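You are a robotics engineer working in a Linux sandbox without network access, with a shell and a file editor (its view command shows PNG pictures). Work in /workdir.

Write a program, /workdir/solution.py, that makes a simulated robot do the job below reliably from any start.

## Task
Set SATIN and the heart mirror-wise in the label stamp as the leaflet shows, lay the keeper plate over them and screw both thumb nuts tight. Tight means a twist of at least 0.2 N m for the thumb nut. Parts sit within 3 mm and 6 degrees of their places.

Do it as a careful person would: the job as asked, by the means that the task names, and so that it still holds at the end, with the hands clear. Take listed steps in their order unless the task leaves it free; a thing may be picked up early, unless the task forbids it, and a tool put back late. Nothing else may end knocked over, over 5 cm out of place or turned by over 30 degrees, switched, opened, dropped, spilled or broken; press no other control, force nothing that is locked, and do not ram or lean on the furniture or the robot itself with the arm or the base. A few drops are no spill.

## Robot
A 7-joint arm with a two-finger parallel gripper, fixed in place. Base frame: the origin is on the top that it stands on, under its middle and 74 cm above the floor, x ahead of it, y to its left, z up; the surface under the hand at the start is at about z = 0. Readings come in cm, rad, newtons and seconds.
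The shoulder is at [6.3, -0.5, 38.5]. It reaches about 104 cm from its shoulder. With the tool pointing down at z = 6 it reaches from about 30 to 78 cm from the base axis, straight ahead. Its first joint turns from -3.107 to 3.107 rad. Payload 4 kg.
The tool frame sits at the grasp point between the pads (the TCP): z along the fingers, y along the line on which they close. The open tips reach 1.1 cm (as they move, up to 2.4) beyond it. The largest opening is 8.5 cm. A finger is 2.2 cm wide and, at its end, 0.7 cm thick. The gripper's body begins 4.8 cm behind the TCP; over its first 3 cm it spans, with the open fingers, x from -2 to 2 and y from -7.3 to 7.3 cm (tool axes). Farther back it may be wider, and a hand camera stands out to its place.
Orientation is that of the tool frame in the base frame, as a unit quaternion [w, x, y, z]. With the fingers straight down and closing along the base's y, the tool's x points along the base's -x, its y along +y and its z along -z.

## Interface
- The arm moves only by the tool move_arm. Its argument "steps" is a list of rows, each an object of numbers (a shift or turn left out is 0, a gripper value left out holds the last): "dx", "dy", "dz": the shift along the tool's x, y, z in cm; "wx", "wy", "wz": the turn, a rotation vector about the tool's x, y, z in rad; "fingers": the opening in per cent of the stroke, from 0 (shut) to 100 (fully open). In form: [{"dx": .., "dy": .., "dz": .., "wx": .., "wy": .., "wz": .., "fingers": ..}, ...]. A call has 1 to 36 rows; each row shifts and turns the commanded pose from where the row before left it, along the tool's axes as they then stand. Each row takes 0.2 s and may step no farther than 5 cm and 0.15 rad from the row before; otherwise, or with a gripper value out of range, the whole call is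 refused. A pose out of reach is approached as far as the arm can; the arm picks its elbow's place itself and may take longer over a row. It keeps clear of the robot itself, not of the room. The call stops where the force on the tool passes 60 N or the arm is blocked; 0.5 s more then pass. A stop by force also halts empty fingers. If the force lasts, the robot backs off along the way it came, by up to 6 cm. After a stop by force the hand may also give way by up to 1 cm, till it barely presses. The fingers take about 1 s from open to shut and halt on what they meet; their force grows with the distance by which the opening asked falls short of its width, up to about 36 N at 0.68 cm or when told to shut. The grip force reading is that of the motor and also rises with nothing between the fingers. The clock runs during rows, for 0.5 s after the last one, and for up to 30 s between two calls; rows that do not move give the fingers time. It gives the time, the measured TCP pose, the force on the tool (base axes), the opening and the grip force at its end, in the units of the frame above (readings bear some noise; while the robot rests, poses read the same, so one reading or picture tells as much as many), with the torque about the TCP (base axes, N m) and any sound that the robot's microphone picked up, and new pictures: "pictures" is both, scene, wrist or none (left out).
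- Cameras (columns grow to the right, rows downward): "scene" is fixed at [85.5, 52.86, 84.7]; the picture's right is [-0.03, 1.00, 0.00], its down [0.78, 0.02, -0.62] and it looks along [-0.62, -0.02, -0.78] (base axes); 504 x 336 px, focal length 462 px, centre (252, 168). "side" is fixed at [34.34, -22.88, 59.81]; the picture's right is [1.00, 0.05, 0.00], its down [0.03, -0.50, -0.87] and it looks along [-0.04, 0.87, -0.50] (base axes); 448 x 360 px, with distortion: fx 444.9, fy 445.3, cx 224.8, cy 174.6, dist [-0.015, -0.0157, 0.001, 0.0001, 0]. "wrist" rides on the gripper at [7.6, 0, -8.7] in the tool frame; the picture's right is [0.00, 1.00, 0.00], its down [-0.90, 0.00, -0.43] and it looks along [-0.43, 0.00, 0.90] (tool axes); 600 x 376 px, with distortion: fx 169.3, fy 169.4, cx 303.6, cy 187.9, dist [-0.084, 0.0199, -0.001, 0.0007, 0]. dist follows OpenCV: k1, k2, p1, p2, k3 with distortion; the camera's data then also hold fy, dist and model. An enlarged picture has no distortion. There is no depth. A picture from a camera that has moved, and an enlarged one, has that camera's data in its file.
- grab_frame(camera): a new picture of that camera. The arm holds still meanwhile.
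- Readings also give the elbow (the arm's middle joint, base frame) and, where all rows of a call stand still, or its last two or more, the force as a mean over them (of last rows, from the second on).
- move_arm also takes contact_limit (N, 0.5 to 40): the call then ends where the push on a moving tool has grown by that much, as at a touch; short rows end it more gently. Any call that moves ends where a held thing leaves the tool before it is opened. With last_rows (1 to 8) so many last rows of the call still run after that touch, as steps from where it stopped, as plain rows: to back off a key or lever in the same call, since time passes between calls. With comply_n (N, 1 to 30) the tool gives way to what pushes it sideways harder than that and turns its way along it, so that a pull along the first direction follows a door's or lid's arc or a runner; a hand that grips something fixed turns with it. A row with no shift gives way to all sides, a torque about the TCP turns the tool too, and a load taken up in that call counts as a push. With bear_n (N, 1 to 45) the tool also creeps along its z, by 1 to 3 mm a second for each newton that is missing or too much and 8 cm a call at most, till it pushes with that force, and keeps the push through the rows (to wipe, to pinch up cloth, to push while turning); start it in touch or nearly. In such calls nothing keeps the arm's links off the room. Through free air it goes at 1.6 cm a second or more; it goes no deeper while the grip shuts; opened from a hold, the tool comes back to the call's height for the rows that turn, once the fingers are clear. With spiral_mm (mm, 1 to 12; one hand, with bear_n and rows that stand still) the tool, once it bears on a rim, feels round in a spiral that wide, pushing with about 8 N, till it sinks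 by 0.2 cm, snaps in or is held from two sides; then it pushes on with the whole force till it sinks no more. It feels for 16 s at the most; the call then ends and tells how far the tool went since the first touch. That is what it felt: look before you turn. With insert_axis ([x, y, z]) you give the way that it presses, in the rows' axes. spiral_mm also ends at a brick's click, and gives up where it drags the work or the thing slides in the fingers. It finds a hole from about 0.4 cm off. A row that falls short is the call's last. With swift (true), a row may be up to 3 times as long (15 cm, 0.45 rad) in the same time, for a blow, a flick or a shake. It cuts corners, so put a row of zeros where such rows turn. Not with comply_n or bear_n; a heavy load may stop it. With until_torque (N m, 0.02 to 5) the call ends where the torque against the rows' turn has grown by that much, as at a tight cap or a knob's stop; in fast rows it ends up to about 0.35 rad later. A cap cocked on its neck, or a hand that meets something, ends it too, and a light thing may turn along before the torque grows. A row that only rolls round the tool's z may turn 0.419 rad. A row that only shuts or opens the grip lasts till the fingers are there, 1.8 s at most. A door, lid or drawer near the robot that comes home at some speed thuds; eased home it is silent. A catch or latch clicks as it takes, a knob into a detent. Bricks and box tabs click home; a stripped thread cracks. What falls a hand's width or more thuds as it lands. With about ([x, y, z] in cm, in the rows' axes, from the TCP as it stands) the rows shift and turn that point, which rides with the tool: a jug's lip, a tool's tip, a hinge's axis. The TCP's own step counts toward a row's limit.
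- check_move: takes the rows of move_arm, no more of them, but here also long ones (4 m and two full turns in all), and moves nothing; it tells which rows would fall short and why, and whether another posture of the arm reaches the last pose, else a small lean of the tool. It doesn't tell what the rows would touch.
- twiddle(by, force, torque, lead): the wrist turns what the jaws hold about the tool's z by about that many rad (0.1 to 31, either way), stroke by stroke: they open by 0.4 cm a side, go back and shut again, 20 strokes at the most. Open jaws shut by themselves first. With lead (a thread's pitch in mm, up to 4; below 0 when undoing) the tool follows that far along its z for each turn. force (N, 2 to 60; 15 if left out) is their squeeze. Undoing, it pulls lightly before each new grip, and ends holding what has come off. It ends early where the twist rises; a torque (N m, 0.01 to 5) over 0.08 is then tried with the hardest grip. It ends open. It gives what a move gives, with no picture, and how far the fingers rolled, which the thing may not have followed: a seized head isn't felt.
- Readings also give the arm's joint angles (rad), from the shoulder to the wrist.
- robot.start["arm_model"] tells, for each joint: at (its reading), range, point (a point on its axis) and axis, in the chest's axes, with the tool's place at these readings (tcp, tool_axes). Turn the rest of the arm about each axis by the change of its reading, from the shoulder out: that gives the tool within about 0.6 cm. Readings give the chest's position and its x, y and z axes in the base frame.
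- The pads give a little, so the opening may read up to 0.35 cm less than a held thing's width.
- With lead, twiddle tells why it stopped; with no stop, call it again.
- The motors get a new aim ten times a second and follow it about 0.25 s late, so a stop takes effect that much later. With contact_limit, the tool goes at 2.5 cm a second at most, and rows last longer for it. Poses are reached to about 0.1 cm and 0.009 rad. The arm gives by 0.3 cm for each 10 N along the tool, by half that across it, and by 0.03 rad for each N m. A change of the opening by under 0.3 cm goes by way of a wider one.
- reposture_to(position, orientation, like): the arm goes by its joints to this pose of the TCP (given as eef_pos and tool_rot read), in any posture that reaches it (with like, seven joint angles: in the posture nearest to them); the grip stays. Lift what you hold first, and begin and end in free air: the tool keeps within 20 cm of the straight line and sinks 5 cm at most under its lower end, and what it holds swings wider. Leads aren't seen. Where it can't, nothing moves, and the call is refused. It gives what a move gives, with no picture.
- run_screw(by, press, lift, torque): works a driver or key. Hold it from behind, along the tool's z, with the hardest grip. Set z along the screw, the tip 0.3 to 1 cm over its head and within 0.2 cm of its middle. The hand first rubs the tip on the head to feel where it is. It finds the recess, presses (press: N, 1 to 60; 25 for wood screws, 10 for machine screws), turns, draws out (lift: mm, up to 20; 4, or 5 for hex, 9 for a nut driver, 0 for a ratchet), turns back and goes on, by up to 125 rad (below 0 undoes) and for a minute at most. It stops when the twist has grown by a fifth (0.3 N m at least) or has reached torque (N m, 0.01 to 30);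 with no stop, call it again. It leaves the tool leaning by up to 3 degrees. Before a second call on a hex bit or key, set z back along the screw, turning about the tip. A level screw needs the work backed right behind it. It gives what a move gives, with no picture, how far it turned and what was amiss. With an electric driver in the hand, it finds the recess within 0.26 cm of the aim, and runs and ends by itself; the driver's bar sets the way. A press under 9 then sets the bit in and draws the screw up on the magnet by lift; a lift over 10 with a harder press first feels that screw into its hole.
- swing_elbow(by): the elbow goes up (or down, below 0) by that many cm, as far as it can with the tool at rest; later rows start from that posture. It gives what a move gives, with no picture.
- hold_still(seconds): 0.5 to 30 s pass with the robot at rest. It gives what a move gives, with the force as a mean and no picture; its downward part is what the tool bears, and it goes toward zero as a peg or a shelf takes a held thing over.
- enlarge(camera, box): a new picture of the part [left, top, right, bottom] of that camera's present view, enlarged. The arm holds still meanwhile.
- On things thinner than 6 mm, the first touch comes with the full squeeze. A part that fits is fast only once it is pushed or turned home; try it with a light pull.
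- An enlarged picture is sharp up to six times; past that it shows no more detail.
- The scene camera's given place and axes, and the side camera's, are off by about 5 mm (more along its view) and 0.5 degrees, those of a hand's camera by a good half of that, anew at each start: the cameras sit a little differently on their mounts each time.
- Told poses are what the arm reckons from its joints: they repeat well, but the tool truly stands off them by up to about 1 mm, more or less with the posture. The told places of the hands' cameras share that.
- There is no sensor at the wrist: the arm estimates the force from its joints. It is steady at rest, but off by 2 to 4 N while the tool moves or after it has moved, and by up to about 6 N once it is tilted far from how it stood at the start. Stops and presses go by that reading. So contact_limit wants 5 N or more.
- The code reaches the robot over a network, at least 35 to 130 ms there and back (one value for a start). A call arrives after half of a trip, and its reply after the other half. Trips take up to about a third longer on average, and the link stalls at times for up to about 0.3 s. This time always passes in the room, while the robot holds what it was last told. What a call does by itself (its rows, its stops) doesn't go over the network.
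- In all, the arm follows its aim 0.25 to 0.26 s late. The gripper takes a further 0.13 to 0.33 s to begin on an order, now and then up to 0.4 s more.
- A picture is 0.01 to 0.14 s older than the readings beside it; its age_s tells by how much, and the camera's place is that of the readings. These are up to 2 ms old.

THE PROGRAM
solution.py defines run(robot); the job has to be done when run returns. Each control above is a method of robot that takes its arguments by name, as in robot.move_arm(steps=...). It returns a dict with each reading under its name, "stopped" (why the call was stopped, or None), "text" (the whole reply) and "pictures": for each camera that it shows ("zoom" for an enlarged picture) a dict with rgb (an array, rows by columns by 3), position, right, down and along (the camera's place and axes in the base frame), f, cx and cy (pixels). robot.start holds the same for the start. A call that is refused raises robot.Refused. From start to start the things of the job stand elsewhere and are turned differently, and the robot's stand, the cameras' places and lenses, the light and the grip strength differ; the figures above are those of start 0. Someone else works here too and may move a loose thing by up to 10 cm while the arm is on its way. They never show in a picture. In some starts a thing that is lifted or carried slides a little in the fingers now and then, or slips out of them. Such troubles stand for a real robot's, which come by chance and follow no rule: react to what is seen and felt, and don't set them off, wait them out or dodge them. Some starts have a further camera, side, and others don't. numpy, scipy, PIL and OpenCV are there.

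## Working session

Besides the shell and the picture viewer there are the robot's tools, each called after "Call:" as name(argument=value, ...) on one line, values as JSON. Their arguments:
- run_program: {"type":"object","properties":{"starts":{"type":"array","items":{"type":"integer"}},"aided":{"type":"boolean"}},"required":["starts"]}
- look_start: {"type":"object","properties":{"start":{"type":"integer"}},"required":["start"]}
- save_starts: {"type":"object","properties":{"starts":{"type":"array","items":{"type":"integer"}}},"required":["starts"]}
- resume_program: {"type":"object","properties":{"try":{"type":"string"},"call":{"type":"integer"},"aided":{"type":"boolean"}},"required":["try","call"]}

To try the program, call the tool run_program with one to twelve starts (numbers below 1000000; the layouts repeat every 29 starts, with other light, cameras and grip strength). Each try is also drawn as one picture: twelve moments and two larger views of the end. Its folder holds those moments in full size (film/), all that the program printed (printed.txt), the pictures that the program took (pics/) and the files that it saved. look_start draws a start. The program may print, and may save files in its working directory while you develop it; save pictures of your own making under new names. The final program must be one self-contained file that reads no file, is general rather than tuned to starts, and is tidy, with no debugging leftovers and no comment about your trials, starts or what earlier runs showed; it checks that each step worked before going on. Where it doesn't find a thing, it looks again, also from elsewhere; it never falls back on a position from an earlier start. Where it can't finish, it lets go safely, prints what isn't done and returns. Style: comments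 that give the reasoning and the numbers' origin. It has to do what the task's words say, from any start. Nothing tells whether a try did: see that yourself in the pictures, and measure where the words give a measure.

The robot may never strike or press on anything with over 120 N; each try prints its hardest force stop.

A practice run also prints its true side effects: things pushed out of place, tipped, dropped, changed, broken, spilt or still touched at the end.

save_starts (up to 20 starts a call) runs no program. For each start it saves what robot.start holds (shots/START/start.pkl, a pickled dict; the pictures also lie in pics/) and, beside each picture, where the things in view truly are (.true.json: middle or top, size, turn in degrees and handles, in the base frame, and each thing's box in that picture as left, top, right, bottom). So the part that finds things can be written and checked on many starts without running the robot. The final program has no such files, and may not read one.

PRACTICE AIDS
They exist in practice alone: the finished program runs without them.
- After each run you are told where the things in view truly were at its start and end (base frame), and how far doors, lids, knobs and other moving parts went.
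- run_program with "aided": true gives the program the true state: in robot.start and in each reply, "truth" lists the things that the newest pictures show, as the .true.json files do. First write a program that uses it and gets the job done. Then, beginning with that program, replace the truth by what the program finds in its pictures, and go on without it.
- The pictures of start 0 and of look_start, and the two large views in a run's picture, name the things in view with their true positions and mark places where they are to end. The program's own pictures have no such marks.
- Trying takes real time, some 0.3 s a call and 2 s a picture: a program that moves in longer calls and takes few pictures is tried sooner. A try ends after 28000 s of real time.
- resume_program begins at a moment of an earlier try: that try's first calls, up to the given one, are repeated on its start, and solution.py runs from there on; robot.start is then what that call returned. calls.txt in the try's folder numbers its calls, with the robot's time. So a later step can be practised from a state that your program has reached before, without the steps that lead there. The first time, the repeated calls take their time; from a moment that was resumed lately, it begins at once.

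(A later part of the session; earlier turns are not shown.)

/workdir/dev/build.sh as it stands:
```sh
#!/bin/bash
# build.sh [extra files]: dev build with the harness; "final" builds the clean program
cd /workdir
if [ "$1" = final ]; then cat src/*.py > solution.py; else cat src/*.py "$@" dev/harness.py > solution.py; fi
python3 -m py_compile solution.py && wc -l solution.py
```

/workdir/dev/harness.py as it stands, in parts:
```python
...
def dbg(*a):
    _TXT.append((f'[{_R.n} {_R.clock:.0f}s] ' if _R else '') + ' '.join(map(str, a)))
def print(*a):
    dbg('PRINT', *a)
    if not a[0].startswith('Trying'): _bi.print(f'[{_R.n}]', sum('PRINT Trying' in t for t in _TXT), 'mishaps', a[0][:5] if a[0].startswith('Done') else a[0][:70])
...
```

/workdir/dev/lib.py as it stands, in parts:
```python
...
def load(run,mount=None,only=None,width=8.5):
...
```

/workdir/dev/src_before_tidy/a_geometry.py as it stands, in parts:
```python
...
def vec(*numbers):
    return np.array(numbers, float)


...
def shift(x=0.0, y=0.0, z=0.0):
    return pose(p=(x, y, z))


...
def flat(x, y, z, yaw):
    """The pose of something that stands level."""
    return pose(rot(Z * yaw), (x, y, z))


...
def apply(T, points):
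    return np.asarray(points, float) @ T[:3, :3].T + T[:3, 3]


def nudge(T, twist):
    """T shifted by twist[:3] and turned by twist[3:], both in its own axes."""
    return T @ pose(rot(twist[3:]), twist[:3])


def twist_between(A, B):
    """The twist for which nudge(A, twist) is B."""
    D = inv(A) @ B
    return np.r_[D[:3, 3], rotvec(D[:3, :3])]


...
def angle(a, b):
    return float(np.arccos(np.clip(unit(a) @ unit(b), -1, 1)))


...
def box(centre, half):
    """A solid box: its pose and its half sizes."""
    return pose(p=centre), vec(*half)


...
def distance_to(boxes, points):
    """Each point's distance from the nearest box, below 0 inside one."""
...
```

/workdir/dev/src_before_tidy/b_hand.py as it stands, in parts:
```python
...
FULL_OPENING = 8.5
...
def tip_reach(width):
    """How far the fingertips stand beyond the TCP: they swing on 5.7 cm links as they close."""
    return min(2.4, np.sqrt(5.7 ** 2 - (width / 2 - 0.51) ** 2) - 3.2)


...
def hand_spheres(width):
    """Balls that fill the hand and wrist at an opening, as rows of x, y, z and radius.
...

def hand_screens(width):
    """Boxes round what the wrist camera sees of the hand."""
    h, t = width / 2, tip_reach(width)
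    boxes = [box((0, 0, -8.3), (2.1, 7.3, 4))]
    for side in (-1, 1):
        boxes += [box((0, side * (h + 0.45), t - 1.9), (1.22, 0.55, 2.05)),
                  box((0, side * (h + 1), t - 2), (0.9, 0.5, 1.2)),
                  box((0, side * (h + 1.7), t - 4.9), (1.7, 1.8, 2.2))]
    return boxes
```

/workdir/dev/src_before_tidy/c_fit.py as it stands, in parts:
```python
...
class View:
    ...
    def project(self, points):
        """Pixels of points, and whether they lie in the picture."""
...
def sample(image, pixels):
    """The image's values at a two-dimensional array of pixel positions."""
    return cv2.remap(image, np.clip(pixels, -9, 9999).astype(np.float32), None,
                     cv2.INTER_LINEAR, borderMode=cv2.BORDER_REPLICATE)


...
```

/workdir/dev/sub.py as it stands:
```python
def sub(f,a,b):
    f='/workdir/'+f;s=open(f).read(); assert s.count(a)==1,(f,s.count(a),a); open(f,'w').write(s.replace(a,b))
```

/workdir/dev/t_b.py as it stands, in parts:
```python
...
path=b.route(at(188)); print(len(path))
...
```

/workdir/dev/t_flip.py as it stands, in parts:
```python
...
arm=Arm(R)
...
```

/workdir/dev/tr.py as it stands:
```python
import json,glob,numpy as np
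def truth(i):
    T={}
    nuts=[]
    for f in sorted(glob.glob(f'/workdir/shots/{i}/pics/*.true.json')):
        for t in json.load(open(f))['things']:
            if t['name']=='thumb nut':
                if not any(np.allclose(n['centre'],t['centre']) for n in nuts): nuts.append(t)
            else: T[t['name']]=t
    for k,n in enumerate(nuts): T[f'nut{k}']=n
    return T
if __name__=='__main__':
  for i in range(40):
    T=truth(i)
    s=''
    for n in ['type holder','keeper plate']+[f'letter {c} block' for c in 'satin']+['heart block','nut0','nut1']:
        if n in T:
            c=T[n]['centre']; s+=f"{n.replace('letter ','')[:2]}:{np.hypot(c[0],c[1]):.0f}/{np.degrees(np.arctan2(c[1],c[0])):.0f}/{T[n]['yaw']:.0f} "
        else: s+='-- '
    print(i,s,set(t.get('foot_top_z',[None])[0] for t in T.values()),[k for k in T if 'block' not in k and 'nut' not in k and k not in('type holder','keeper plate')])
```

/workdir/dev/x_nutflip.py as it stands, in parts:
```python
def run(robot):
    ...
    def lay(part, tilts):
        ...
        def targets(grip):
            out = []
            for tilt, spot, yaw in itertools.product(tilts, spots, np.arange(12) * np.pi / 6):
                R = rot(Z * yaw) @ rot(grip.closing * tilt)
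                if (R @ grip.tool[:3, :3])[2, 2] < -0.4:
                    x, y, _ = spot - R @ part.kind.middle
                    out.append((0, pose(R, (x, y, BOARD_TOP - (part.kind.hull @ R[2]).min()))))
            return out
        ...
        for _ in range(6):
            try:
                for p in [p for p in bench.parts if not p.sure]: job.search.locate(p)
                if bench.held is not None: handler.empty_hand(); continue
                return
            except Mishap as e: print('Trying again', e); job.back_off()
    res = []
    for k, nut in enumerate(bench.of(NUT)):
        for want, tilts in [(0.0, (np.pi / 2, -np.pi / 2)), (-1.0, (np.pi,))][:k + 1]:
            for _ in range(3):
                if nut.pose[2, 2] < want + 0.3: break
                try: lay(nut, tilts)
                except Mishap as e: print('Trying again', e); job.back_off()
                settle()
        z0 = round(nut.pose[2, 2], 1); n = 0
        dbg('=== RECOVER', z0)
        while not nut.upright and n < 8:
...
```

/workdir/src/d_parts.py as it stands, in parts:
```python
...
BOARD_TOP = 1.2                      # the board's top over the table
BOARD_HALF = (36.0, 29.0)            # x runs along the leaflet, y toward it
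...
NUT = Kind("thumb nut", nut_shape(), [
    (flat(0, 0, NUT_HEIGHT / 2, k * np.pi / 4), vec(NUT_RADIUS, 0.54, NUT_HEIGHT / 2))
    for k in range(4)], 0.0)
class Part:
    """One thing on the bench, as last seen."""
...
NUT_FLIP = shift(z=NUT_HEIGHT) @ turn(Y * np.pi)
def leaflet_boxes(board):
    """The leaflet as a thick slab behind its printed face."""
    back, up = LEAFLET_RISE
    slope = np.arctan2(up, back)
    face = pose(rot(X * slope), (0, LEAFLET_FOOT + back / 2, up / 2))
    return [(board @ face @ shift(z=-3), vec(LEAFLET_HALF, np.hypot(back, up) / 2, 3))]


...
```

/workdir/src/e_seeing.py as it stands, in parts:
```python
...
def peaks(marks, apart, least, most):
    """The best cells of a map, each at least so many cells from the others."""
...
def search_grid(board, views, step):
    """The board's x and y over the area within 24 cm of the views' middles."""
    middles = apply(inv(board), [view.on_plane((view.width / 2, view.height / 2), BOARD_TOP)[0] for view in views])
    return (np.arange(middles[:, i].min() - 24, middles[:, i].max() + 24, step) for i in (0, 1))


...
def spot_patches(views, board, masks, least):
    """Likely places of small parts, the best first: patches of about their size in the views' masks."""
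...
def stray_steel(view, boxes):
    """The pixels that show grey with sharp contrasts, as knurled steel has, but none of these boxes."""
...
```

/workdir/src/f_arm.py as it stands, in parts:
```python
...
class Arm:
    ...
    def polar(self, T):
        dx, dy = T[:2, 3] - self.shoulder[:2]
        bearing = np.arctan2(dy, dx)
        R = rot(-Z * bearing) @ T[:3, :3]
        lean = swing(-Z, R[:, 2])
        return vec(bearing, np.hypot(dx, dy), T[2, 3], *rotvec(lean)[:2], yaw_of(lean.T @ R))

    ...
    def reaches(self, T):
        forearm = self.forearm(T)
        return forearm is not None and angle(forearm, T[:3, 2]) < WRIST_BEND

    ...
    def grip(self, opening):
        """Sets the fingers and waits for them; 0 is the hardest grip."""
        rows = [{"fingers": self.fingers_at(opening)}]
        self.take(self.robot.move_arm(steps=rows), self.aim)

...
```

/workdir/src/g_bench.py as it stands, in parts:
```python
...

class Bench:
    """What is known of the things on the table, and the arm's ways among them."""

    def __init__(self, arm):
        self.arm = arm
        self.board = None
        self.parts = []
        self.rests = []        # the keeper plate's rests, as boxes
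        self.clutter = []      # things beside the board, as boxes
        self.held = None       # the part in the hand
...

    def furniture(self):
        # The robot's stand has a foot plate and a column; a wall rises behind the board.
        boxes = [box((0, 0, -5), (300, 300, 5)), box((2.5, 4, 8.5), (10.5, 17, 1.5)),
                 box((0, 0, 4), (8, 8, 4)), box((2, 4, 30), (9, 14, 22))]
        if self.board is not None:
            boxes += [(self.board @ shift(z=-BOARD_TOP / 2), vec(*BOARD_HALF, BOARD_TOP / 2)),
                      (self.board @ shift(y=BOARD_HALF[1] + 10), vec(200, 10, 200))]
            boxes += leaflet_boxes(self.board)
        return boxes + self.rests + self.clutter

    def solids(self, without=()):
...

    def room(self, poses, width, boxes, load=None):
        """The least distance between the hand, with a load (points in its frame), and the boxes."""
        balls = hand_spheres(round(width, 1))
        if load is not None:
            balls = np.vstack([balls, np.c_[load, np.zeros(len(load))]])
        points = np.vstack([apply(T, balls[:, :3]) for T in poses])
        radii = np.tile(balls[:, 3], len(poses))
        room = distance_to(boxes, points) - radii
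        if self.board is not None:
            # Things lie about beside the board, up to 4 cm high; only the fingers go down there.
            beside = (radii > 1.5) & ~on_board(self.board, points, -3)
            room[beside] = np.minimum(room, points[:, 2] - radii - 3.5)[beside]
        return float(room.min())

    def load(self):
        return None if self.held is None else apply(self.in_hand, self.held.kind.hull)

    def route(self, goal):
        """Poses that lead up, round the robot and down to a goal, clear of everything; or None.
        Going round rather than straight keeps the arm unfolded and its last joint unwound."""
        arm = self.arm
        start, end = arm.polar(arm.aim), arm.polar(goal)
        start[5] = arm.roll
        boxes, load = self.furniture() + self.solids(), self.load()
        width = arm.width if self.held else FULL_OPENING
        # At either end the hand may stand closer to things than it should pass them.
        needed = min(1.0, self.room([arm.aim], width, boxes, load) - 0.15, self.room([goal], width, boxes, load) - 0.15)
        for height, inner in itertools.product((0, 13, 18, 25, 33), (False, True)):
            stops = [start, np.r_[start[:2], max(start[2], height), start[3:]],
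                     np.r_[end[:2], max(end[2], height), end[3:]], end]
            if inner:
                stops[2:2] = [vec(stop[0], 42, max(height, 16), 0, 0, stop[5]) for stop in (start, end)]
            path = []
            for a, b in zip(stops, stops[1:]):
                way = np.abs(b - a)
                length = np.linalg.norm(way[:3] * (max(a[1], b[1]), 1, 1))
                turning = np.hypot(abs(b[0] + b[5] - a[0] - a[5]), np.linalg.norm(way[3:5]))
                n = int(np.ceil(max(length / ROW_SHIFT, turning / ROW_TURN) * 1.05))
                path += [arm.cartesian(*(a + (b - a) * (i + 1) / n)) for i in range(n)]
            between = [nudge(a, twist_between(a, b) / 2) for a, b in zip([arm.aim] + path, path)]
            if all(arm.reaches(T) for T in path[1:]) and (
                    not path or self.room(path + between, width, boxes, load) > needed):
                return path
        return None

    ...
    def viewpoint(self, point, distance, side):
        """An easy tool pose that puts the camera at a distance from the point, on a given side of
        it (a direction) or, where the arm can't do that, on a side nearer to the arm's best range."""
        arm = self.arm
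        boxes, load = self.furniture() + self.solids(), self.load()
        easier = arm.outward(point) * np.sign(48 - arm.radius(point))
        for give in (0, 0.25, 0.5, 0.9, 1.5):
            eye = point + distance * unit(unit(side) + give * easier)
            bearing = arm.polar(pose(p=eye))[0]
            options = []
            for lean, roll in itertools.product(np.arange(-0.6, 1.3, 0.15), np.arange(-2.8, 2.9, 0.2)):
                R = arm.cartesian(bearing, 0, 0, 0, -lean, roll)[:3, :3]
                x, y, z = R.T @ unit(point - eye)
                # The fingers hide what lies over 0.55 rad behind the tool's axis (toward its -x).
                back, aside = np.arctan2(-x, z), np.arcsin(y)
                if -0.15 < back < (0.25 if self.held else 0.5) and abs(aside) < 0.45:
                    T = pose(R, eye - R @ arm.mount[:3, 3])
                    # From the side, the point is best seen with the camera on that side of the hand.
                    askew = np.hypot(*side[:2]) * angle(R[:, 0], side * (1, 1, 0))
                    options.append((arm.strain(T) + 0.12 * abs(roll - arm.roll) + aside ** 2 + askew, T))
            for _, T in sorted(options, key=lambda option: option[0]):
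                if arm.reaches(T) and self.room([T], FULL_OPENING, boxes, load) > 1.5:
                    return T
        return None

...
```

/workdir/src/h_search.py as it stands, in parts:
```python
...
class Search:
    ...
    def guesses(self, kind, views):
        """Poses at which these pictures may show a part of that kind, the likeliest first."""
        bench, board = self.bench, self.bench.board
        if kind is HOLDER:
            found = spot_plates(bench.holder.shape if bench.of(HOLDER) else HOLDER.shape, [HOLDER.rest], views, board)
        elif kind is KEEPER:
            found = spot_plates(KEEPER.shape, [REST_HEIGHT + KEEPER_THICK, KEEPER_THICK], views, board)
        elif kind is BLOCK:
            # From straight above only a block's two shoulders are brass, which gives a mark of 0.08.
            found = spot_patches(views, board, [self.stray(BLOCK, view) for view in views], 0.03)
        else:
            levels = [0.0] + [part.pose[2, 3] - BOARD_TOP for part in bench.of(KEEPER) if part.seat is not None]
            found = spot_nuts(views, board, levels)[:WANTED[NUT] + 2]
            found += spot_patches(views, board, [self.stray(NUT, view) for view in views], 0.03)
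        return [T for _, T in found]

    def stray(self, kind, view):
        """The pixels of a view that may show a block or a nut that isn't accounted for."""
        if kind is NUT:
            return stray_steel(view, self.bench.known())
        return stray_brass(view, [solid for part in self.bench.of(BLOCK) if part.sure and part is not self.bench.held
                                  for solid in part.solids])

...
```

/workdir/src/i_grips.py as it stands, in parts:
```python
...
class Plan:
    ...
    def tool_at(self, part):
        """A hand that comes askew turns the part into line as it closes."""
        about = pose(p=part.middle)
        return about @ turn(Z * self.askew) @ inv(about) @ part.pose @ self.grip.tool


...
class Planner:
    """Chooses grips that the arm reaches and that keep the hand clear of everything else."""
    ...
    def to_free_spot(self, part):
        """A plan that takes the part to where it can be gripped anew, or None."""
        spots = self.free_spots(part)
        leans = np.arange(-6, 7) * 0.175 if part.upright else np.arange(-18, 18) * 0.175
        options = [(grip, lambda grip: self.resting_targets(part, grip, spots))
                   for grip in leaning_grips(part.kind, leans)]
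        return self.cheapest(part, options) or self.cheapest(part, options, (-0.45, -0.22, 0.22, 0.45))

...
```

```bash
cd /workdir; cat > dev/t_a.py <<'E'
import sys; sys.path.insert(0,'/workdir/dev')
from lib import *
for run in ('024_start2000','024_start2001','024_start2003','024_start2005','024_start2008'):
    txt=open(f'/workdir/runs/{run}/dbg.txt').readline()
    m=re.search(r'-> \[(.*?)\] yaw (\S+)',txt); p=np.array(m.group(1).split(),float); board=flat(*p,np.radians(float(m.group(2))))
    vs=load(run,only=list(range(1,13))+([94] if '2000' in run else []))
    for v in vs: v.screens+=leaflet_boxes(board)
    for v in vs:
        nuts=[np.array(t['middle']) for t in v.truth if 'nut' in t['name']] if v.truth else []
        f=spot_patches([v],board,[stray_steel(v,[])],0.03)
        step=0.12; xs,ys=search_grid(board,[v],step)
        pts=apply(board,np.stack(np.meshgrid(xs,ys,[1.2]),-1)[:,:,0]); px,ins=v.project(pts)
        laid=sample(stray_steel(v,[]).astype(np.float32),px)*ins
        marks=cv2.GaussianBlur(laid,(0,0),1/step)-1.5*cv2.GaussianBlur(laid,(0,0),3/step)
        out=[]
        for mk,r,c in peaks(marks.astype(np.float32),2.6/step,0.03,10):
            P=pts[r,c]; out.append(f"{mk:.2f}{'*' if any(np.linalg.norm((n-P)[:2])<1.6 for n in nuts) else ''}")
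        print(run,v.i,' '.join(out))
E
head -c 600 runs/024_start2000/pics.txt; python3 dev/t_a.py
```

```text
[{"n": 2, "eef": [75.14, 25.03, 25.53], "width": 8.52, "truth": [{"name": "type holder", "centre": [60.0, 13.8, 3.9], "size": [18.0, 7.0, 5.4], "yaw": 58.0, "tilt": 0, "foot_top_z": [1.2, 6.6]}, {"name": "letter s block", "centre": [60.2, 32.5, 2.7], "size": [1.6, 2.4, 3.0], "yaw": 125.0, "tilt": 0, "foot_top_z": [1.2, 4.3]}, {"name": "letter a block", "centre": [34.9, 6.4, 2.7], "size": [1.6, 2.4, 3.0], "yaw": 128.0, "tilt": 0, "foot_top_z": [1.2, 4.3]}, {"name": "letter t block", "centre": [79.0, 38.9, 2.7], "size": [1.6, 2.4, 3.0], "yaw": 89.0, "tilt": 0, "foot_top_z": [1.2, 4.3]}, {"name":Traceback (most recent call last):
  File "/workdir/dev/t_a.py", line 9, in <module>
    nuts=[np.array(t['middle']) for t in v.truth if 'nut' in t['name']] if v.truth else []
                   ~^^^^^^^^^^
KeyError: 'middle'
```

```bash
cd /workdir; sed -i "s/t\['middle'\]/t['centre']/" dev/t_a.py; python3 dev/t_a.py
```

```text
024_start2000 2 0.31 0.30 0.30 0.27 0.24 0.18 0.17 0.15 0.15 0.12
024_start2000 4 0.35 0.25 0.20 0.20 0.17 0.13 0.12 0.12 0.11 0.10
024_start2000 6 0.48* 0.46* 0.25 0.24 0.19 0.19 0.18 0.13 0.12 0.10
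024_start2000 8 0.51* 0.28 0.27 0.22 0.20 0.16 0.15 0.15 0.14 0.13
024_start2000 10 0.53* 0.33 0.23 0.22 0.20 0.19 0.19 0.17 0.14 0.14
024_start2000 12 0.44* 0.35* 0.35 0.19 0.18 0.15 0.15 0.15 0.14 0.14
024_start2000 94 0.33* 0.29 0.24 0.20 0.20 0.19 0.15 0.12 0.10 0.09
024_start2001 2 0.34 0.26 0.21 0.19 0.19 0.16 0.15 0.15 0.14 0.13
024_start2001 4 0.26 0.24 0.22 0.14 0.13 0.13 0.11 0.10 0.10 0.09
024_start2001 6 0.43* 0.41* 0.30 0.23 0.22 0.21 0.21 0.16 0.16 0.15
024_start2001 8 0.48* 0.23 0.21 0.21 0.20 0.18 0.16 0.15 0.15 0.14
024_start2001 10 0.23 0.20 0.19 0.18 0.17 0.15 0.15 0.14 0.14 0.14
024_start2001 12 0.39* 0.36* 0.32 0.24 0.23 0.23 0.20 0.18 0.18 0.17
024_start2003 2 0.30 0.28 0.18 0.15 0.15 0.13 0.09 0.09 0.08 0.08
024_start2003 4 0.31 0.29 0.27 0.27 0.26 0.21 0.19 0.18 0.17 0.17
024_start2003 6 0.53* 0.35 0.29 0.18 0.15 0.14 0.12 0.12 0.10 0.09
024_start2003 8 0.52* 0.21 0.20 0.19 0.19 0.18 0.15 0.15 0.11 0.11
024_start2003 10 0.50* 0.47* 0.21 0.16 0.14 0.13 0.12 0.12 0.09 0.09
024_start2003 12 0.39* 0.25 0.24* 0.22 0.21 0.21 0.18 0.16 0.13 0.12
024_start2005 2 0.47 0.31 0.26 0.22 0.19 0.19 0.19 0.19 0.18 0.17
024_start2005 4 0.34 0.29 0.27 0.27 0.26 0.25 0.21 0.20 0.09 0.08
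024_start2005 6 0.39 0.34 0.26 0.26 0.24 0.24 0.21 0.20 0.18 0.14
024_start2005 8 0.20 0.20 0.16 0.15 0.14 0.14 0.14 0.14 0.13 0.11
024_start2005 10 0.41* 0.37* 0.29 0.26 0.18 0.18 0.17 0.12 0.11 0.11
024_start2005 12 0.43* 0.39* 0.34 0.29 0.24 0.21 0.20* 0.19 0.17 0.16
024_start2008 2 0.29 0.26 0.22 0.20 0.17 0.16 0.15 0.14 0.13 0.09
024_start2008 4 0.21 0.18 0.17 0.16 0.14 0.13 0.12 0.12 0.12 0.12
024_start2008 6 0.47* 0.44* 0.27 0.24 0.20 0.15 0.13 0.12 0.12 0.12
024_start2008 8 0.40* 0.27 0.22 0.20 0.17 0.17 0.14 0.13 0.12 0.12
024_start2008 10 0.45* 0.26 0.25 0.20 0.19 0.18 0.11 0.11 0.09 0.08
024_start2008 12 0.47* 0.22 0.21 0.20 0.20 0.18 0.15 0.14 0.12 0.12
```

```bash
cd /workdir; cat > dev/e1.py <<'E'
import sys; sys.path.insert(0,'/workdir/dev')
from sub import sub
sub('src/h_search.py','''            found += spot_patches(views, board, [self.stray(NUT, view) for view in views], 0.03)
''','''            # One that lies on its side shows no bore, but its steel gives a mark of 0.3 and more.
            found += spot_patches(views, board, [self.stray(NUT, view) for view in views], 0.12)
''')
sub('src/g_bench.py','''    def furniture(self):
        # The robot's stand has a foot plate and a column; a wall rises behind the board.
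        boxes = [box((0, 0, -5), (300, 300, 5)), box((2.5, 4, 8.5), (10.5, 17, 1.5)),
                 box((0, 0, 4), (8, 8, 4)), box((2, 4, 30), (9, 14, 22))]
        if self.board is not None:
            boxes += [(self.board @ shift(z=-BOARD_TOP / 2), vec(*BOARD_HALF, BOARD_TOP / 2)),
                      (self.board @ shift(y=BOARD_HALF[1] + 10), vec(200, 10, 200))]
            boxes += leaflet_boxes(self.board)
        return boxes + self.rests + self.clutter
''','''    def backdrop(self):
        """The leaflet, and the wall behind the board, whose window sill may stand out by some 6 cm."""
        if self.board is None:
            return []
        return leaflet_boxes(self.board) + [(self.board @ shift(y=BOARD_HALF[1] + 10), vec(200, 16, 200))]

    def furniture(self):
        # The table, and the robot's stand with its foot plate and column.
        boxes = [box((0, 0, -5), (300, 300, 5)), box((2.5, 4, 8.5), (10.5, 17, 1.5)),
                 box((0, 0, 4), (8, 8, 4)), box((2, 4, 30), (9, 14, 22))]
        if self.board is not None:
            boxes.append((self.board @ shift(z=-BOARD_TOP / 2), vec(*BOARD_HALF, BOARD_TOP / 2)))
        return boxes + self.backdrop() + self.rests + self.clutter
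''')
E
python3 dev/e1.py; cat dev/t_b.py; grep -n "def distance_to" -A14 src/a_geometry.py; sed -n 1,173p src/f_arm.py
```

```text
import sys; sys.path.insert(0,'/workdir/dev')
from t_flip import *
from joints import joints
J={n:(e,j) for n,_,e,j in joints('/workdir/runs/024_start2000')}
def at(n):
    T=fk(vec(*J[n][1])); T[:3,3]=J[n][0]; return T
b=Bench(arm); b.board=flat(64.7,3.2,1.2,np.radians(-135))
arm.aim=arm.tool=at(186); arm.roll=arm.polar(arm.tool)[5]
path=b.route(at(188)); print(len(path))
for T in [arm.aim]+path: print(arm.polar(T), apply(inv(b.board),T[:3,3]).round(1), round(b.room([T],8.5,leaflet_boxes(b.board)),1))
for n in (199,236,239):
    B=hand_spheres(8.5); P=apply(inv(b.board)@at(n),B[:,:3]); k=np.argsort(-(P[:,1]+B[:,3]))[:4]
    print(n,[(np.round(P[i]+(0,B[i,3],1.2),1).tolist(),B[i].tolist()) for i in k])
118:def distance_to(boxes, points):
119-    """Each point's distance from the nearest box, below 0 inside one."""
120-    if not boxes:
121-        return np.full(len(points), np.inf)
122-    frames, halves = (np.array(column) for column in zip(*boxes))
123-    q = np.abs((points - frames[:, None, :3, 3]) @ frames[:, :3, :3]) - halves[:, None]
124-    return (np.linalg.norm(np.maximum(q, 0), axis=2) + np.minimum(q.max(2), 0)).min(0)
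125-
126-
127-class Mishap(Exception):
128-    """A step went wrong in a way that a new look and a new try may mend."""
129-
130-
131-class Stuck(Exception):
132-    """The job can't be taken any further."""
# ---------------------------------------------------------------- the arm

UPPER_ARM, FOREARM, HAND_LENGTH = 42.08, 31.43, 30.95   # between the joints of robot.start["arm_model"]
WRIST_SPAN = (26.0, 71.3)    # shoulder to wrist, just inside what the elbow's range allows
WRIST_BEND = 1.95            # the sixth joint ends at 2.04
DOWN = np.diag([1.0, -1.0, -1.0])
ROW_SHIFT, ROW_TURN, MOST_ROWS = 3.5, 0.14, 36
TOUCH = 9.0                  # N: well over the 2 to 4 N that the force reading errs by on the move


def rows_along(start, path, row_shift=ROW_SHIFT):
    """The rows of move_arm that lead from one pose through others in straight lines."""
    rows = []
    for goal in path:
        twist = twist_between(start, goal)
        n = int(np.ceil(max(np.linalg.norm(twist[:3]) / row_shift, np.linalg.norm(twist[3:]) / ROW_TURN, 1e-6)))
        for i in range(n):
            step = twist_between(nudge(start, twist * i / n), nudge(start, twist * (i + 1) / n))
            rows.append(dict(zip(("dx", "dy", "dz", "wx", "wy", "wz"), map(float, step))))
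        start = goal
    return rows


class Arm:
    """The robot's controls in terms of poses. It keeps track of the commanded pose (aim), from
    which rows count, beside the measured one (tool)."""

    def __init__(self, robot):
        self.robot = robot
        start = robot.start
        self.chest, self.model = pose(np.array(start["chest axes"]).T, start["chest position"]), start["arm_model"]
        joints = apply(self.chest, self.model["point"])
        self.shoulder = vec(*joints[0, :2], joints[1, 2])
        self.lens = start["pictures"]["wrist"]
        self.mount = pose(CAMERA_AXES, CAMERA_PLACE)
        self.failed = []   # poses that the hand didn't get to, or at which it got no hold
        self.take(start)

    def take(self, reply, aim=None):
        """Notes a reply. After a stop the robot counts from where the tool got to."""
        w, x, y, z = reply["tool_rot"]
        self.tool = pose(Rotation.from_quat((x, y, z, w)).as_matrix(), reply["eef_pos"])
        self.width, self.joints = reply["grip_width"], reply["joint angles"]
        self.aim = self.tool if aim is None or reply["stopped"] else aim
        # The fifth and seventh joints together tell which way round the hand is wound.
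        wound = self.joints[4] + self.joints[6]
        self.roll = wound + wrap(self.polar(self.tool)[5] - wound)
        self.reply = reply
        return reply["stopped"]

    # Poses as the arm sees them: bearing and distance from its first axis, height, the hand's
    # lean (two numbers), and its roll, which is 0 with the camera outward and the last joint centred.

    def polar(self, T):
        dx, dy = T[:2, 3] - self.shoulder[:2]
        bearing = np.arctan2(dy, dx)
        R = rot(-Z * bearing) @ T[:3, :3]
        lean = swing(-Z, R[:, 2])
        return vec(bearing, np.hypot(dx, dy), T[2, 3], *rotvec(lean)[:2], yaw_of(lean.T @ R))

    def cartesian(self, bearing, radius, z, lean_x, lean_y, roll):
        R = rot(Z * bearing) @ rot((lean_x, lean_y, 0)) @ rot(Z * roll) @ DOWN
        return pose(R, (*(self.shoulder[:2] + radius * vec(np.cos(bearing), np.sin(bearing))), z))

    def radius(self, points):
        return np.linalg.norm(np.asarray(points)[..., :2] - self.shoulder[:2], axis=-1)

    def outward(self, point):
        return unit(vec(*(point[:2] - self.shoulder[:2]), 0))

    def forearm(self, T):
        """The forearm's direction at a pose, with the elbow up; None if the wrist doesn't get there."""
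        way = T[:3, 3] - HAND_LENGTH * T[:3, 2] - self.shoulder
        span = np.linalg.norm(way)
        if not WRIST_SPAN[0] < span < WRIST_SPAN[1] or np.hypot(*way[:2]) < 18:
            return None
        way /= span
        along = (UPPER_ARM ** 2 - FOREARM ** 2 + span ** 2) / (2 * span)
        elbow = along * way + np.sqrt(UPPER_ARM ** 2 - along ** 2) * unit(Z - way[2] * way)
        return unit(span * way - elbow)

    def reaches(self, T):
        forearm = self.forearm(T)
        return forearm is not None and angle(forearm, T[:3, 2]) < WRIST_BEND

    @property
    def flipped(self):
        """Whether the wrist has turned over, as it may where the hand passes near the forearm's line.
        The sixth joint then bends backward for a hand that points down, and reaches no longer holds."""
        forearm, across = self.forearm(self.tool), np.cross(Z, self.outward(self.tool[:3, 3]))
        return self.joints[5] < 0 and forearm is not None and np.cross(forearm, self.tool[:3, 2]) @ across > 0.5

    def strain(self, T):
        """A cost for awkward poses: a leaning hand, a roll that the elbow has to help with, and
        likeness to a pose that has failed, so that a new try is made in another way."""
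        _, _, _, lean_x, lean_y, roll = self.polar(T)
        beyond = max(abs(roll) - 2.0, 0)
        failures = sum(gap(T, other) < 8 and np.abs(T - other)[:3, :3].max() < 0.25 for other in self.failed)
        return (1.5 * lean_x ** 2 + lean_y ** 2 + 0.02 * roll ** 2 + 0.7 * failures
                + beyond ** 2 * (0.3 + 3 * np.hypot(lean_x, lean_y)))

    def fingers_at(self, opening):
        return float(np.clip(100 * opening / FULL_OPENING, 0, 100))

    def follow(self, path, opening=None, row_shift=ROW_SHIFT, free=False, **options):
        """Moves through the poses and comes to rest; returns why it stopped early, or None."""
        rows = rows_along(self.aim, path, row_shift) + [{}]
        if opening is not None:
            rows[0]["fingers"] = self.fingers_at(opening)
        for first in range(0, len(rows), MOST_ROWS):
            batch, aim = rows[first:first + MOST_ROWS], self.aim
            for row in batch:
                aim = nudge(aim, [row.get(key, 0.0) for key in ("dx", "dy", "dz", "wx", "wy", "wz")])
            if self.take(self.robot.move_arm(steps=[row or {"dz": 0.0} for row in batch], **options), aim):
                break
            if self.off_aim(6):  # a row fell short and ended the call, so the other rows no longer fit
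                self.aim = self.tool
                break
        stopped = self.reply["stopped"]
        # In free air the tool ends within 0.1 cm of where it is truly aimed, though a new load takes
        # it a second or two. If it stays farther off, the commanded pose isn't where aim has it:
        # calls that press or twiddle move it.
        if free and self.off_aim():
            self.take(self.robot.hold_still(seconds=2), self.aim)
            if self.off_aim():
                self.aim = self.tool
        return stopped

    def off_aim(self, times=1):
        miss = twist_between(self.aim, self.tool) / times
        return np.linalg.norm(miss[:3]) > 0.2 or np.linalg.norm(miss[3:]) > 0.015

    def set_joints(self, joints):
        """Goes by the joints to the posture with these angles."""
        T, model = self.chest, self.model
        for wanted, at, point, axis in zip(joints, model["at"], model["point"], model["axis"]):
            T = T @ pose(rot(vec(*axis) * (wanted - at)), point) @ pose(p=-vec(*point))
        T = T @ pose(np.array(model["tool_axes"]).T, model["tcp"])
        x, y, z, w = Rotation.from_matrix(T[:3, :3]).as_quat().tolist()
        like = [float(wanted) for wanted in joints]
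        return self.take(self.robot.reposture_to(position=T[:3, 3].tolist(), orientation=[w, x, y, z], like=like))

    def feel_to(self, goal, row_shift=0.4):
        """Moves toward a goal until the hand or its load touches something, and tells if it did.
        A stop takes effect 0.25 s late, so the shorter the rows, the softer the touch."""
        return bool(self.follow([goal], row_shift=row_shift, contact_limit=TOUCH))

    def feel_in(self, force, spiral_mm):
        """Bears down on the rim of a hole and circles until what the hand holds sinks in."""
        axis = [float(v) for v in self.tool[:3, :3].T @ -Z]
        self.take(self.robot.move_arm(steps=[{"dz": 0.0}] * 5, bear_n=force, spiral_mm=spiral_mm, insert_axis=axis))
        # The arm gives by about 0.05 cm for each newton; this takes the push off again.
        self.rise(0.06 * force)

    def rise(self, height):
        return self.follow([shift(z=height) @ self.aim], free=True)

    def grip(self, opening):
        """Sets the fingers and waits for them; 0 is the hardest grip."""
        rows = [{"fingers": self.fingers_at(opening)}]
        self.take(self.robot.move_arm(steps=rows), self.aim)

    def settle(self, goal, within, tries=5):
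        """Brings the measured pose closer to a goal than one move does (0.1 cm), by aiming off.
        within holds the misses allowed, as a twist."""
        for _ in range(tries):
            miss = twist_between(self.tool, goal)
            if np.all(np.abs(miss) < within):
                return
            # Only what is out of bounds is mended, so that the rest stays as it is.
            if self.follow([nudge(self.aim, 0.8 * miss * (np.abs(miss) > 0.5 * within))]):
                return
```

```bash
cd /workdir; cat > dev/e1.py <<'E'
import sys; sys.path.insert(0,'/workdir/dev')
from sub import sub
sub('src/g_bench.py','''    def room(self, poses, width, boxes, load=None):
        """The least distance between the hand, with a load (points in its frame), and the boxes."""
        balls = hand_spheres(round(width, 1))
        if load is not None:
            balls = np.vstack([balls, np.c_[load, np.zeros(len(load))]])
        points = np.vstack([apply(T, balls[:, :3]) for T in poses])
        radii = np.tile(balls[:, 3], len(poses))
        room = distance_to(boxes, points) - radii
''','''    def room(self, poses, width, boxes, load=None):
        """The least distance between the hand, with a load (points in its frame), and the boxes."""
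        points, radii = swept_balls(poses, width, load)
        room = distance_to(boxes, points) - radii
''')
sub('src/g_bench.py','''    def load(self):
''','''    def berth(self, poses):
        """The least distance between the open hand, with what it holds, and the backdrop."""
        points, radii = swept_balls(poses, FULL_OPENING, self.load())
        return float((distance_to(self.backdrop(), points) - radii).min())

    def load(self):
''')
sub('src/b_hand.py','''def hand_screens(width):
''','''def swept_balls(poses, width, load=None):
    """The middles and radii of the hand's balls, and of a load's points, at all of these poses."""
    balls = hand_spheres(round(width, 1))
    if load is not None:
        balls = np.vstack([balls, np.c_[load, np.zeros(len(load))]])
    return np.vstack([apply(T, balls[:, :3]) for T in poses]), np.tile(balls[:, 3], len(poses))


def hand_screens(width):
''')
sub('src/g_bench.py','''        needed = min(1.0, self.room([arm.aim], width, boxes, load) - 0.15, self.room([goal], width, boxes, load) - 0.15)
        for height, inner in itertools.product((0, 13, 18, 25, 33), (False, True)):
''','''        needed = min(1.0, self.room([arm.aim, goal], width, boxes, load) - 0.15)
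        wide = min(WIDE_BERTH, self.berth([arm.aim, goal]) - 0.3)
        for berth, height, inner in itertools.product((wide, -np.inf), (0, 13, 18, 25, 33), (False, True)):
''')
sub('src/g_bench.py','''            between = [nudge(a, twist_between(a, b) / 2) for a, b in zip([arm.aim] + path, path)]
            if all(arm.reaches(T) for T in path[1:]) and (
                    not path or self.room(path + between, width, boxes, load) > needed):
                return path
''','''            passed = [goal] + path + [nudge(a, twist_between(a, b) / 2) for a, b in zip([arm.aim] + path, path)]
            if (all(arm.reaches(T) for T in path[1:]) and self.berth(passed) > berth
                    and self.room(passed, width, boxes, load) > needed):
                return path
''')
sub('src/g_bench.py','''                if arm.reaches(T) and self.room([T], FULL_OPENING, boxes, load) > 1.5:
''','''                if arm.reaches(T) and self.berth([T]) > WIDE_BERTH and self.room([T], FULL_OPENING, boxes, load) > 1.5:
''')
sub('src/g_bench.py','''class Bench:
''','''WIDE_BERTH = 4.0   # from the leaflet and the wall: at speed the arm cuts corners by over 1 cm


class Bench:
''')
E
python3 dev/e1.py; python3 dev/t_b.py; cat dev/harness.py | head -80
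```

```text
30
[ 0.16 86.87 22.83  0.02 -0.6   0.43] [-26.8  11.4  21.6] 7.6
[ 0.16 86.87 22.83  0.02 -0.6   0.43] [-26.8  11.4  21.6] 7.6
[ 0.16 83.66 22.34  0.02 -0.55  0.43] [-24.2   9.6  21.1] 7.7
[ 0.16 80.46 21.85  0.02 -0.51  0.43] [-21.6   7.7  20.7] 8.8
[ 0.16 77.25 21.37  0.02 -0.47  0.43] [-19.    5.8  20.2] 10.0
[ 0.16 74.05 20.88  0.02 -0.43  0.43] [-16.4   3.9  19.7] 11.2
[ 0.16 70.84 20.39  0.01 -0.38  0.43] [-13.8   2.1  19.2] 12.4
[ 0.16 67.64 19.9   0.01 -0.34  0.43] [-11.2   0.2  18.7] 13.6
[ 0.16 64.43 19.41  0.01 -0.3   0.43] [-8.6 -1.7 18.2] 14.8
[ 0.16 61.23 18.93  0.01 -0.26  0.43] [-5.9 -3.5 17.7] 16.0
[ 0.16 58.02 18.44  0.01 -0.21  0.43] [-3.3 -5.4 17.2] 17.1
[ 0.16 54.82 17.95  0.01 -0.17  0.43] [-0.7 -7.3 16.8] 18.3
[ 0.16 51.61 17.46  0.   -0.13  0.43] [ 1.9 -9.1 16.3] 19.5
[ 0.16 48.41 16.98  0.   -0.09  0.43] [  4.5 -11.   15.8] 20.6
[ 0.16 45.2  16.49  0.   -0.04  0.43] [  7.1 -12.9  15.3] 21.8
[ 0.16 42.   16.    0.    0.    0.43] [  9.7 -14.7  14.8] 23.0
[ 0.08 42.   16.    0.    0.    0.44] [ 11.7 -12.1  14.8] 20.9
[ 0.   42.   16.    0.    0.    0.44] [13.9 -9.7 14.8] 18.9
[-0.07 42.   16.    0.    0.    0.44] [16.4 -7.4 14.8] 17.2
[-0.15 42.   16.    0.    0.    0.44] [19.  -5.4 14.8] 15.6
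[-0.23 42.   16.    0.    0.    0.45] [21.7 -3.5 14.8] 14.4
[-0.31 42.   16.    0.    0.    0.45] [24.6 -1.9 14.8] 14.2
[-0.39 42.   16.    0.    0.    0.45] [27.6 -0.5 14.8] 15.0
[-0.47 42.   16.    0.    0.    0.45] [30.7  0.7 14.8] 14.5
[-0.55 42.   16.    0.    0.    0.46] [33.9  1.6 14.8] 14.8
[-0.63 42.   16.    0.    0.    0.46] [37.1  2.2 14.8] 16.1
[-0.7  42.   16.    0.    0.    0.46] [40.4  2.6 14.8] 17.3
[-0.7  43.19 18.63 -0.    0.    0.46] [40.3  3.8 17.4] 18.6
[-0.7  44.37 21.26 -0.    0.    0.46] [40.2  5.  20.1] 18.9
[-0.7  45.56 23.89 -0.    0.    0.46] [40.1  6.2 22.7] 19.3
[-0.7  46.74 26.52 -0.    0.    0.46] [40.   7.3 25.3] 19.6
199 [([39.0, 26.3, 16.1], [-0.45, 6.45, -4.0985583811935795, 1.3]), ([39.3, 26.2, 18.5], [-0.45, 5.9125, -6.498558381193579, 1.7]), ([38.3, 25.8, 16.1], [0.45, 6.45, -4.0985583811935795, 1.3]), ([38.6, 25.7, 18.5], [0.45, 5.9125, -6.498558381193579, 1.7])]
236 [([43.4, 26.6, 16.3], [0.45, 6.45, -4.0985583811935795, 1.3]), ([44.3, 26.6, 16.3], [-0.45, 6.45, -4.0985583811935795, 1.3]), ([43.4, 26.4, 18.7], [0.45, 5.9125, -6.498558381193579, 1.7]), ([44.3, 26.4, 18.7], [-0.45, 5.9125, -6.498558381193579, 1.7])]
239 [([38.4, 26.7, 27.2], [6.0, 2.7, -15.0, 2.8]), ([45.0, 26.3, 16.4], [0.45, 6.45, -4.0985583811935795, 1.3]), ([44.8, 26.2, 18.8], [0.45, 5.9125, -6.498558381193579, 1.7]), ([45.8, 26.0, 16.4], [-0.45, 6.45, -4.0985583811935795, 1.3])]

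# ================= development harness (not part of the final program)
import json as _js, traceback as _tb, time as _time, builtins as _bi
np.set_printoptions(precision=3, suppress=True, linewidth=200)
re_skip = __import__('re').compile(r'joints allow|[0-9.]+ times|taken|stopped in')
class _Rec:
    def __init__(s, robot):
        s._r = robot; s.start = robot.start; s.Refused = robot.Refused; s.log = []; s.clock = robot.start['clock']; s.truth = {}; s.n = 0; s.npic = 0; s.pics = []
        s._keep('start', {}, robot.start)
    def _keep(s, name, kw, r):
        q = dict(r)
        if q.get('pictures'):
            q['pictures'] = {c: dict(p, rgb=None) for c, p in q['pictures'].items()}
            s.npic += 1
            if name != 'start': s.pics.append(dict(n=s.n, eef=list(s.eef), width=s.width, truth=r.get('truth')))
        if 'eef_pos' in q: s.eef, s.width = q['eef_pos'], q['grip_width']
        s.log.append((name, kw, q)); s.clock = r.get('clock', s.clock)
        if r.get('truth'): s.last_truth = r['truth']
    def __getattr__(s, name):
        f = getattr(s._r, name)
        def g(**kw):
            r = f(**kw); s.n += 1; s._keep(name, kw, r)
            if name == 'hold_still': dbg('   WAIT', s.log[-2][2].get('eef_pos'), r['eef_pos'], s.log[-2][2].get('joint angles'), r['joint angles'], s.log[-2][2].get('text', '').split('|')[0][:0], [l for l in s.log[-2][2].get('text', '').split('\n') if 'short' in l or 'row' in l])
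            for k_ in r:
                if not re_skip.match(k_) and k_ not in ('stopped','clock','eef_pos','tool_rot','force','torque','grip_width','grasp_force','joint angles','elbow','chest position','chest axes','text','pictures','truth','mean force','fingers rolled','strokes','sound'): dbg('   KEY', k_, str(r[k_])[:120])
            if r.get('stopped') or r.get('sound'): dbg('   STOP', name, {k: v for k, v in kw.items() if k != 'steps'}, str(r.get('stopped')).split('; the commanded')[0][:200], r.get('sound', ''), r.get('force'))
            return r
        return g
_R = None
_TXT = []
def dbg(*a):
    _TXT.append((f'[{_R.n} {_R.clock:.0f}s] ' if _R else '') + ' '.join(map(str, a)))
def print(*a):
    dbg('PRINT', *a)
    if not a[0].startswith('Trying'): _bi.print(f'[{_R.n}]', sum('PRINT Trying' in t for t in _TXT), 'mishaps', a[0][:5] if a[0].startswith('Done') else a[0][:70])
def _wrap(owner, name, show):
    f = getattr(owner, name) if not isinstance(owner, dict) else owner[name]
    def g(*a, **k):
        r = f(*a, **k)
        try: show(r, *a, **k)
        except Exception: _tb.print_exc()
        return r
    if isinstance(owner, dict): owner[name] = g
    else: setattr(owner, name, g)
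def _p(T): return None if T is None else f'{np.round(T[:3,3],2)} yaw {np.degrees(yaw_of(T)):.1f} tilt {np.degrees(angle(T[:3,2],Z)):.1f}'
def _vs(part):
    if part is None: return ''
    best = None
    for t in getattr(_R, 'last_truth', []):
        d = np.linalg.norm(np.array(t['centre']) - part.middle)
        if best is None or d < best[0]: best = (d, t)
    return '' if best is None else f"| true {best[1]['name']} off {np.round(part.middle-best[1]['centre'],2)} yaw {best[1].get('yaw')} tilt {best[1].get('tilt')}"
_wrap(Search, 'examine', lambda r, s, kind, guess: dbg('examine', kind.name, np.round(guess[:3,3],1), '->', r, _p(r.pose) if r else '', _vs(r)))
0 and _wrap(globals(), 'fit_level', lambda r, kind, *a, **k: dbg('   fit_level', kind.name, _p(r[0]), round(r[1],2)))
_wrap(globals(), 'fit_upright_block', lambda r, *a, **k: dbg('   upright', r[1], round(r[2],2)))
_wrap(globals(), 'fit_flat_nut', lambda r, *a, **k: dbg('   flat nut', _p(r[0]), round(r[1],2), _M[-2:]))
_wrap(globals(), 'fit_tumbled', lambda r, *a, **k: dbg('   any', _p(r[0]), round(r[1],2)))
_wrap(globals(), 'calibrate', lambda r, m, *a, **k: dbg('   calibrate', twist_between(m, r[0]), _p(r[1])))
_wrap(globals(), 'print_contrast', lambda r, *a, **k: r is not None and dbg('   print', round(r,2)))
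_wrap(globals(), 'fit_board', lambda r, b, *a, **k: dbg('   board', _p(b), '->', _p(r)))
for _n in ('spot_patches', 'spot_nuts', 'spot_plates'):
    _wrap(globals(), _n, lambda r, *a, _n=_n, **k: dbg('  ', _n, [(round(float(m),2), *map(float,np.round(T[:3,3],0))) for m, T in r[:10]]))
_wrap(Planner, 'cheapest', lambda r, s, part, *a: dbg('plan', part, r and (round(r.cost,2), r.opening, r.askew, 'pick', s.arm.polar(r.tool_at(part)), 'place', s.arm.polar(r.target @ r.grip.tool), 'tilt', round(angle(r.target[:3,2],Z),2))))
def _off(s, seat): return (inv(s.bench.holder.pose) @ s.arm.tool @ s.bench.in_hand)[:3, 3] - seat[:3, 3]
_M = []
_wrap(globals(), 'support', lambda r, *a, **k: _M.append(round(r, 2)))
_wrap(Handler, 'confirm', lambda r, s, part: dbg('   confirm', part, _M[-1], _vs(part)))
_wrap(Handler, 'pick', lambda r, s, part, plan: dbg('   picked', part, s.arm.width, s.arm.reply['grasp_force']))
_wrap(Handler, 'measure_grip', lambda r, s: dbg('   in hand', s.bench.held, _M[-2:], twist_between(inv(s.grip.tool), s.bench.in_hand)))
_wrap(Job, 'lower', lambda r, s, seat, *a: dbg('   lowered', _off(s, seat), s.arm.reply["force"]))
_wrap(Arm, 'feel_in', lambda r, s, *a: dbg('   FELT', a))
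def _see(f):
    def g(s, point):
        T = s.bench.holder.pose
        try: return f(s, point)
        finally: dbg('   holder', _M[-1], twist_between(T, s.bench.holder.pose))
    return g
Job.see_holder = _see(Job.see_holder)
_wrap(Bench, 'unwind', lambda r, s: dbg('   UNWOUND', s.arm.joints, s.arm.tool[:3, 3]))
_wrap(Bench, 'travel', lambda r, s, goal, *a: (not r or s.arm.flipped) and dbg('   SHORT' if not r else '   FLIPPED', s.arm.joints, s.arm.polar(goal), s.arm.polar(s.arm.tool), [l for l in s.arm.reply['text'].split('\n') if 'short' in l]))
```

```bash
cd /workdir; sed -n 96,116p src/d_parts.py; grep -n "NUT_RADIUS,\|NUT_HEIGHT" src/d_parts.py | head; cat > dev/t_c.py <<'E'
import sys; sys.path.insert(0,'/workdir/dev')
from t_flip import *
b=Bench(arm); b.board=flat(64.7,3.2,1.2,np.radians(-135))
pl=Planner(b)
for xy in ((50,15),(40,10),(65,20),(72,30),(58,-5)):
    nut=Part(NUT,flat(*xy,1.2,0)@NUT_FLIP); b.parts=[nut]
    t=time.time(); p=pl.to_free_spot(nut)
    print(xy,nut.middle,p and (round(p.cost,2),p.opening,p.askew,arm.polar(p.tool_at(nut)),'tilt',round(angle(p.target[:3,2],Z),2),arm.polar(p.target@p.grip.tool), 'tips',apply(p.grip.tool,Z*tip_reach(2.5))),round(time.time()-t,1))
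E
python3 dev/t_c.py
```

```text
        self.hull = np.vstack([corners(solid) for solid in solids])
        self.middle = (self.hull.min(0) + self.hull.max(0)) / 2
        self.size = np.linalg.norm(self.hull - self.middle, axis=1).max()
        self.frame = min(self.size + 1, 8)  # the radius of a close picture of it


HOLDER = Kind("type holder", holder_shape(), [
    box((0, 0, -(BASE_THICK + FEET) / 2), (*BASE_HALF, (BASE_THICK + FEET) / 2)),
    box((0, 0, RAIL_TOP / 2), (*RAIL_HALF, RAIL_TOP / 2)),
    box((-STUD_X, 0, STUD_TOP / 2), (STUD_RADIUS, STUD_RADIUS, STUD_TOP / 2)),
    box((STUD_X, 0, STUD_TOP / 2), (STUD_RADIUS, STUD_RADIUS, STUD_TOP / 2))], BASE_THICK + FEET)
BLOCK = Kind("block", block_shape(), [
    box((0, 0, SHOULDER / 2), (BLOCK_WIDTH / 2, BLOCK_DEPTH / 2, SHOULDER / 2)),
    box((0, 0, (SHOULDER + GLYPH_TOP) / 2), (*HEAD_HALF, (GLYPH_TOP - SHOULDER) / 2))], 0.0)
KEEPER = Kind("keeper plate", keeper_shape(), [
    box((0, 0, -KEEPER_THICK / 2), (*KEEPER_HALF, KEEPER_THICK / 2))], KEEPER_THICK)
NUT = Kind("thumb nut", nut_shape(), [
    (flat(0, 0, NUT_HEIGHT / 2, k * np.pi / 4), vec(NUT_RADIUS, 0.54, NUT_HEIGHT / 2))
    for k in range(4)], 0.0)


24:NUT_RADIUS, NUT_HEIGHT, BORE_RADIUS = 1.3, 1.6, 0.42
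74:    shape.circle(0, BORE_RADIUS, NUT_HEIGHT, 48, facing=1)
75:    shape.circle(0, NUT_RADIUS - 0.1, NUT_HEIGHT, 32)
79:    shape.posts.append((0, NUT_RADIUS - 0.02, COLLAR_HEIGHT, NUT_HEIGHT - 0.1))
113:    (flat(0, 0, NUT_HEIGHT / 2, k * np.pi / 4), vec(NUT_RADIUS, 0.54, NUT_HEIGHT / 2))
185:NUT_FLIP = shift(z=NUT_HEIGHT) @ turn(Y * np.pi)
(50, 15) [50. 15.  2.] (np.float64(0.82), 4.0, 0.0, array([ 0.334, 47.711,  3.974, -0.098,  0.507,  0.19 ]), 'tilt', 1.57, array([ 0.301, 45.63 ,  3.831,  0.716, -0.774,  0.746]), 'tips', array([-0.043,  0.025,  0.913])) 0.4
(40, 10) [40. 10.  2.] (np.float64(0.82), 4.0, 0.0, array([ 0.294, 36.654,  3.974, -0.117,  0.503,  0.229]), 'tilt', 1.57, array([ 0.237, 35.013,  3.831,  0.764, -0.727,  0.81 ]), 'tips', array([-0.043,  0.025,  0.913])) 0.4
(65, 20) [65. 20.  2.] (np.float64(0.96), 4.0, 0.0, array([ 0.346, 62.718,  3.974, -0.486,  0.175,  1.225]), 'tilt', 1.57, array([ 0.344, 57.924,  3.736,  0.188, -1.037,  0.179]), 'tips', array([0.   , 0.049, 0.913])) 0.4
(72, 30) [72. 30.  2.] (np.float64(1.01), 4.0, 0.0, array([ 0.411, 72.009,  3.974,  0.474, -0.206, -1.982]), 'tilt', 1.57, array([ 0.426, 57.552,  3.736,  0.103, -1.049,  0.097]), 'tips', array([-0.   , -0.049,  0.913])) 0.3
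(58, -5) [58. -5.  2.] (np.float64(0.87), 4.0, 0.0, array([-0.082, 53.259,  3.974, -0.294,  0.425,  0.606]), 'tilt', 1.57, array([-0.098, 50.26 ,  3.831,  0.103, -1.049,  0.098]), 'tips', array([-0.043,  0.025,  0.913])) 0.4
```

```bash
cd /workdir; python3 - <<'E'
import sys; sys.path.insert(0,'/workdir/dev')
from sub import sub
sub('dev/x_nutflip.py',"BOARD_TOP - (part.kind.hull @ R[2]).min()))))","BOARD_TOP + 0.45 * (tilt > 3) - (part.kind.hull @ R[2]).min()))))")
sub('dev/x_nutflip.py',"(-1.0, (np.pi,))][:k + 1]:","(-1.0, (np.pi,))]:")
E
dev/build.sh dev/x_nutflip.py
```

```text
2579 solution.py
```

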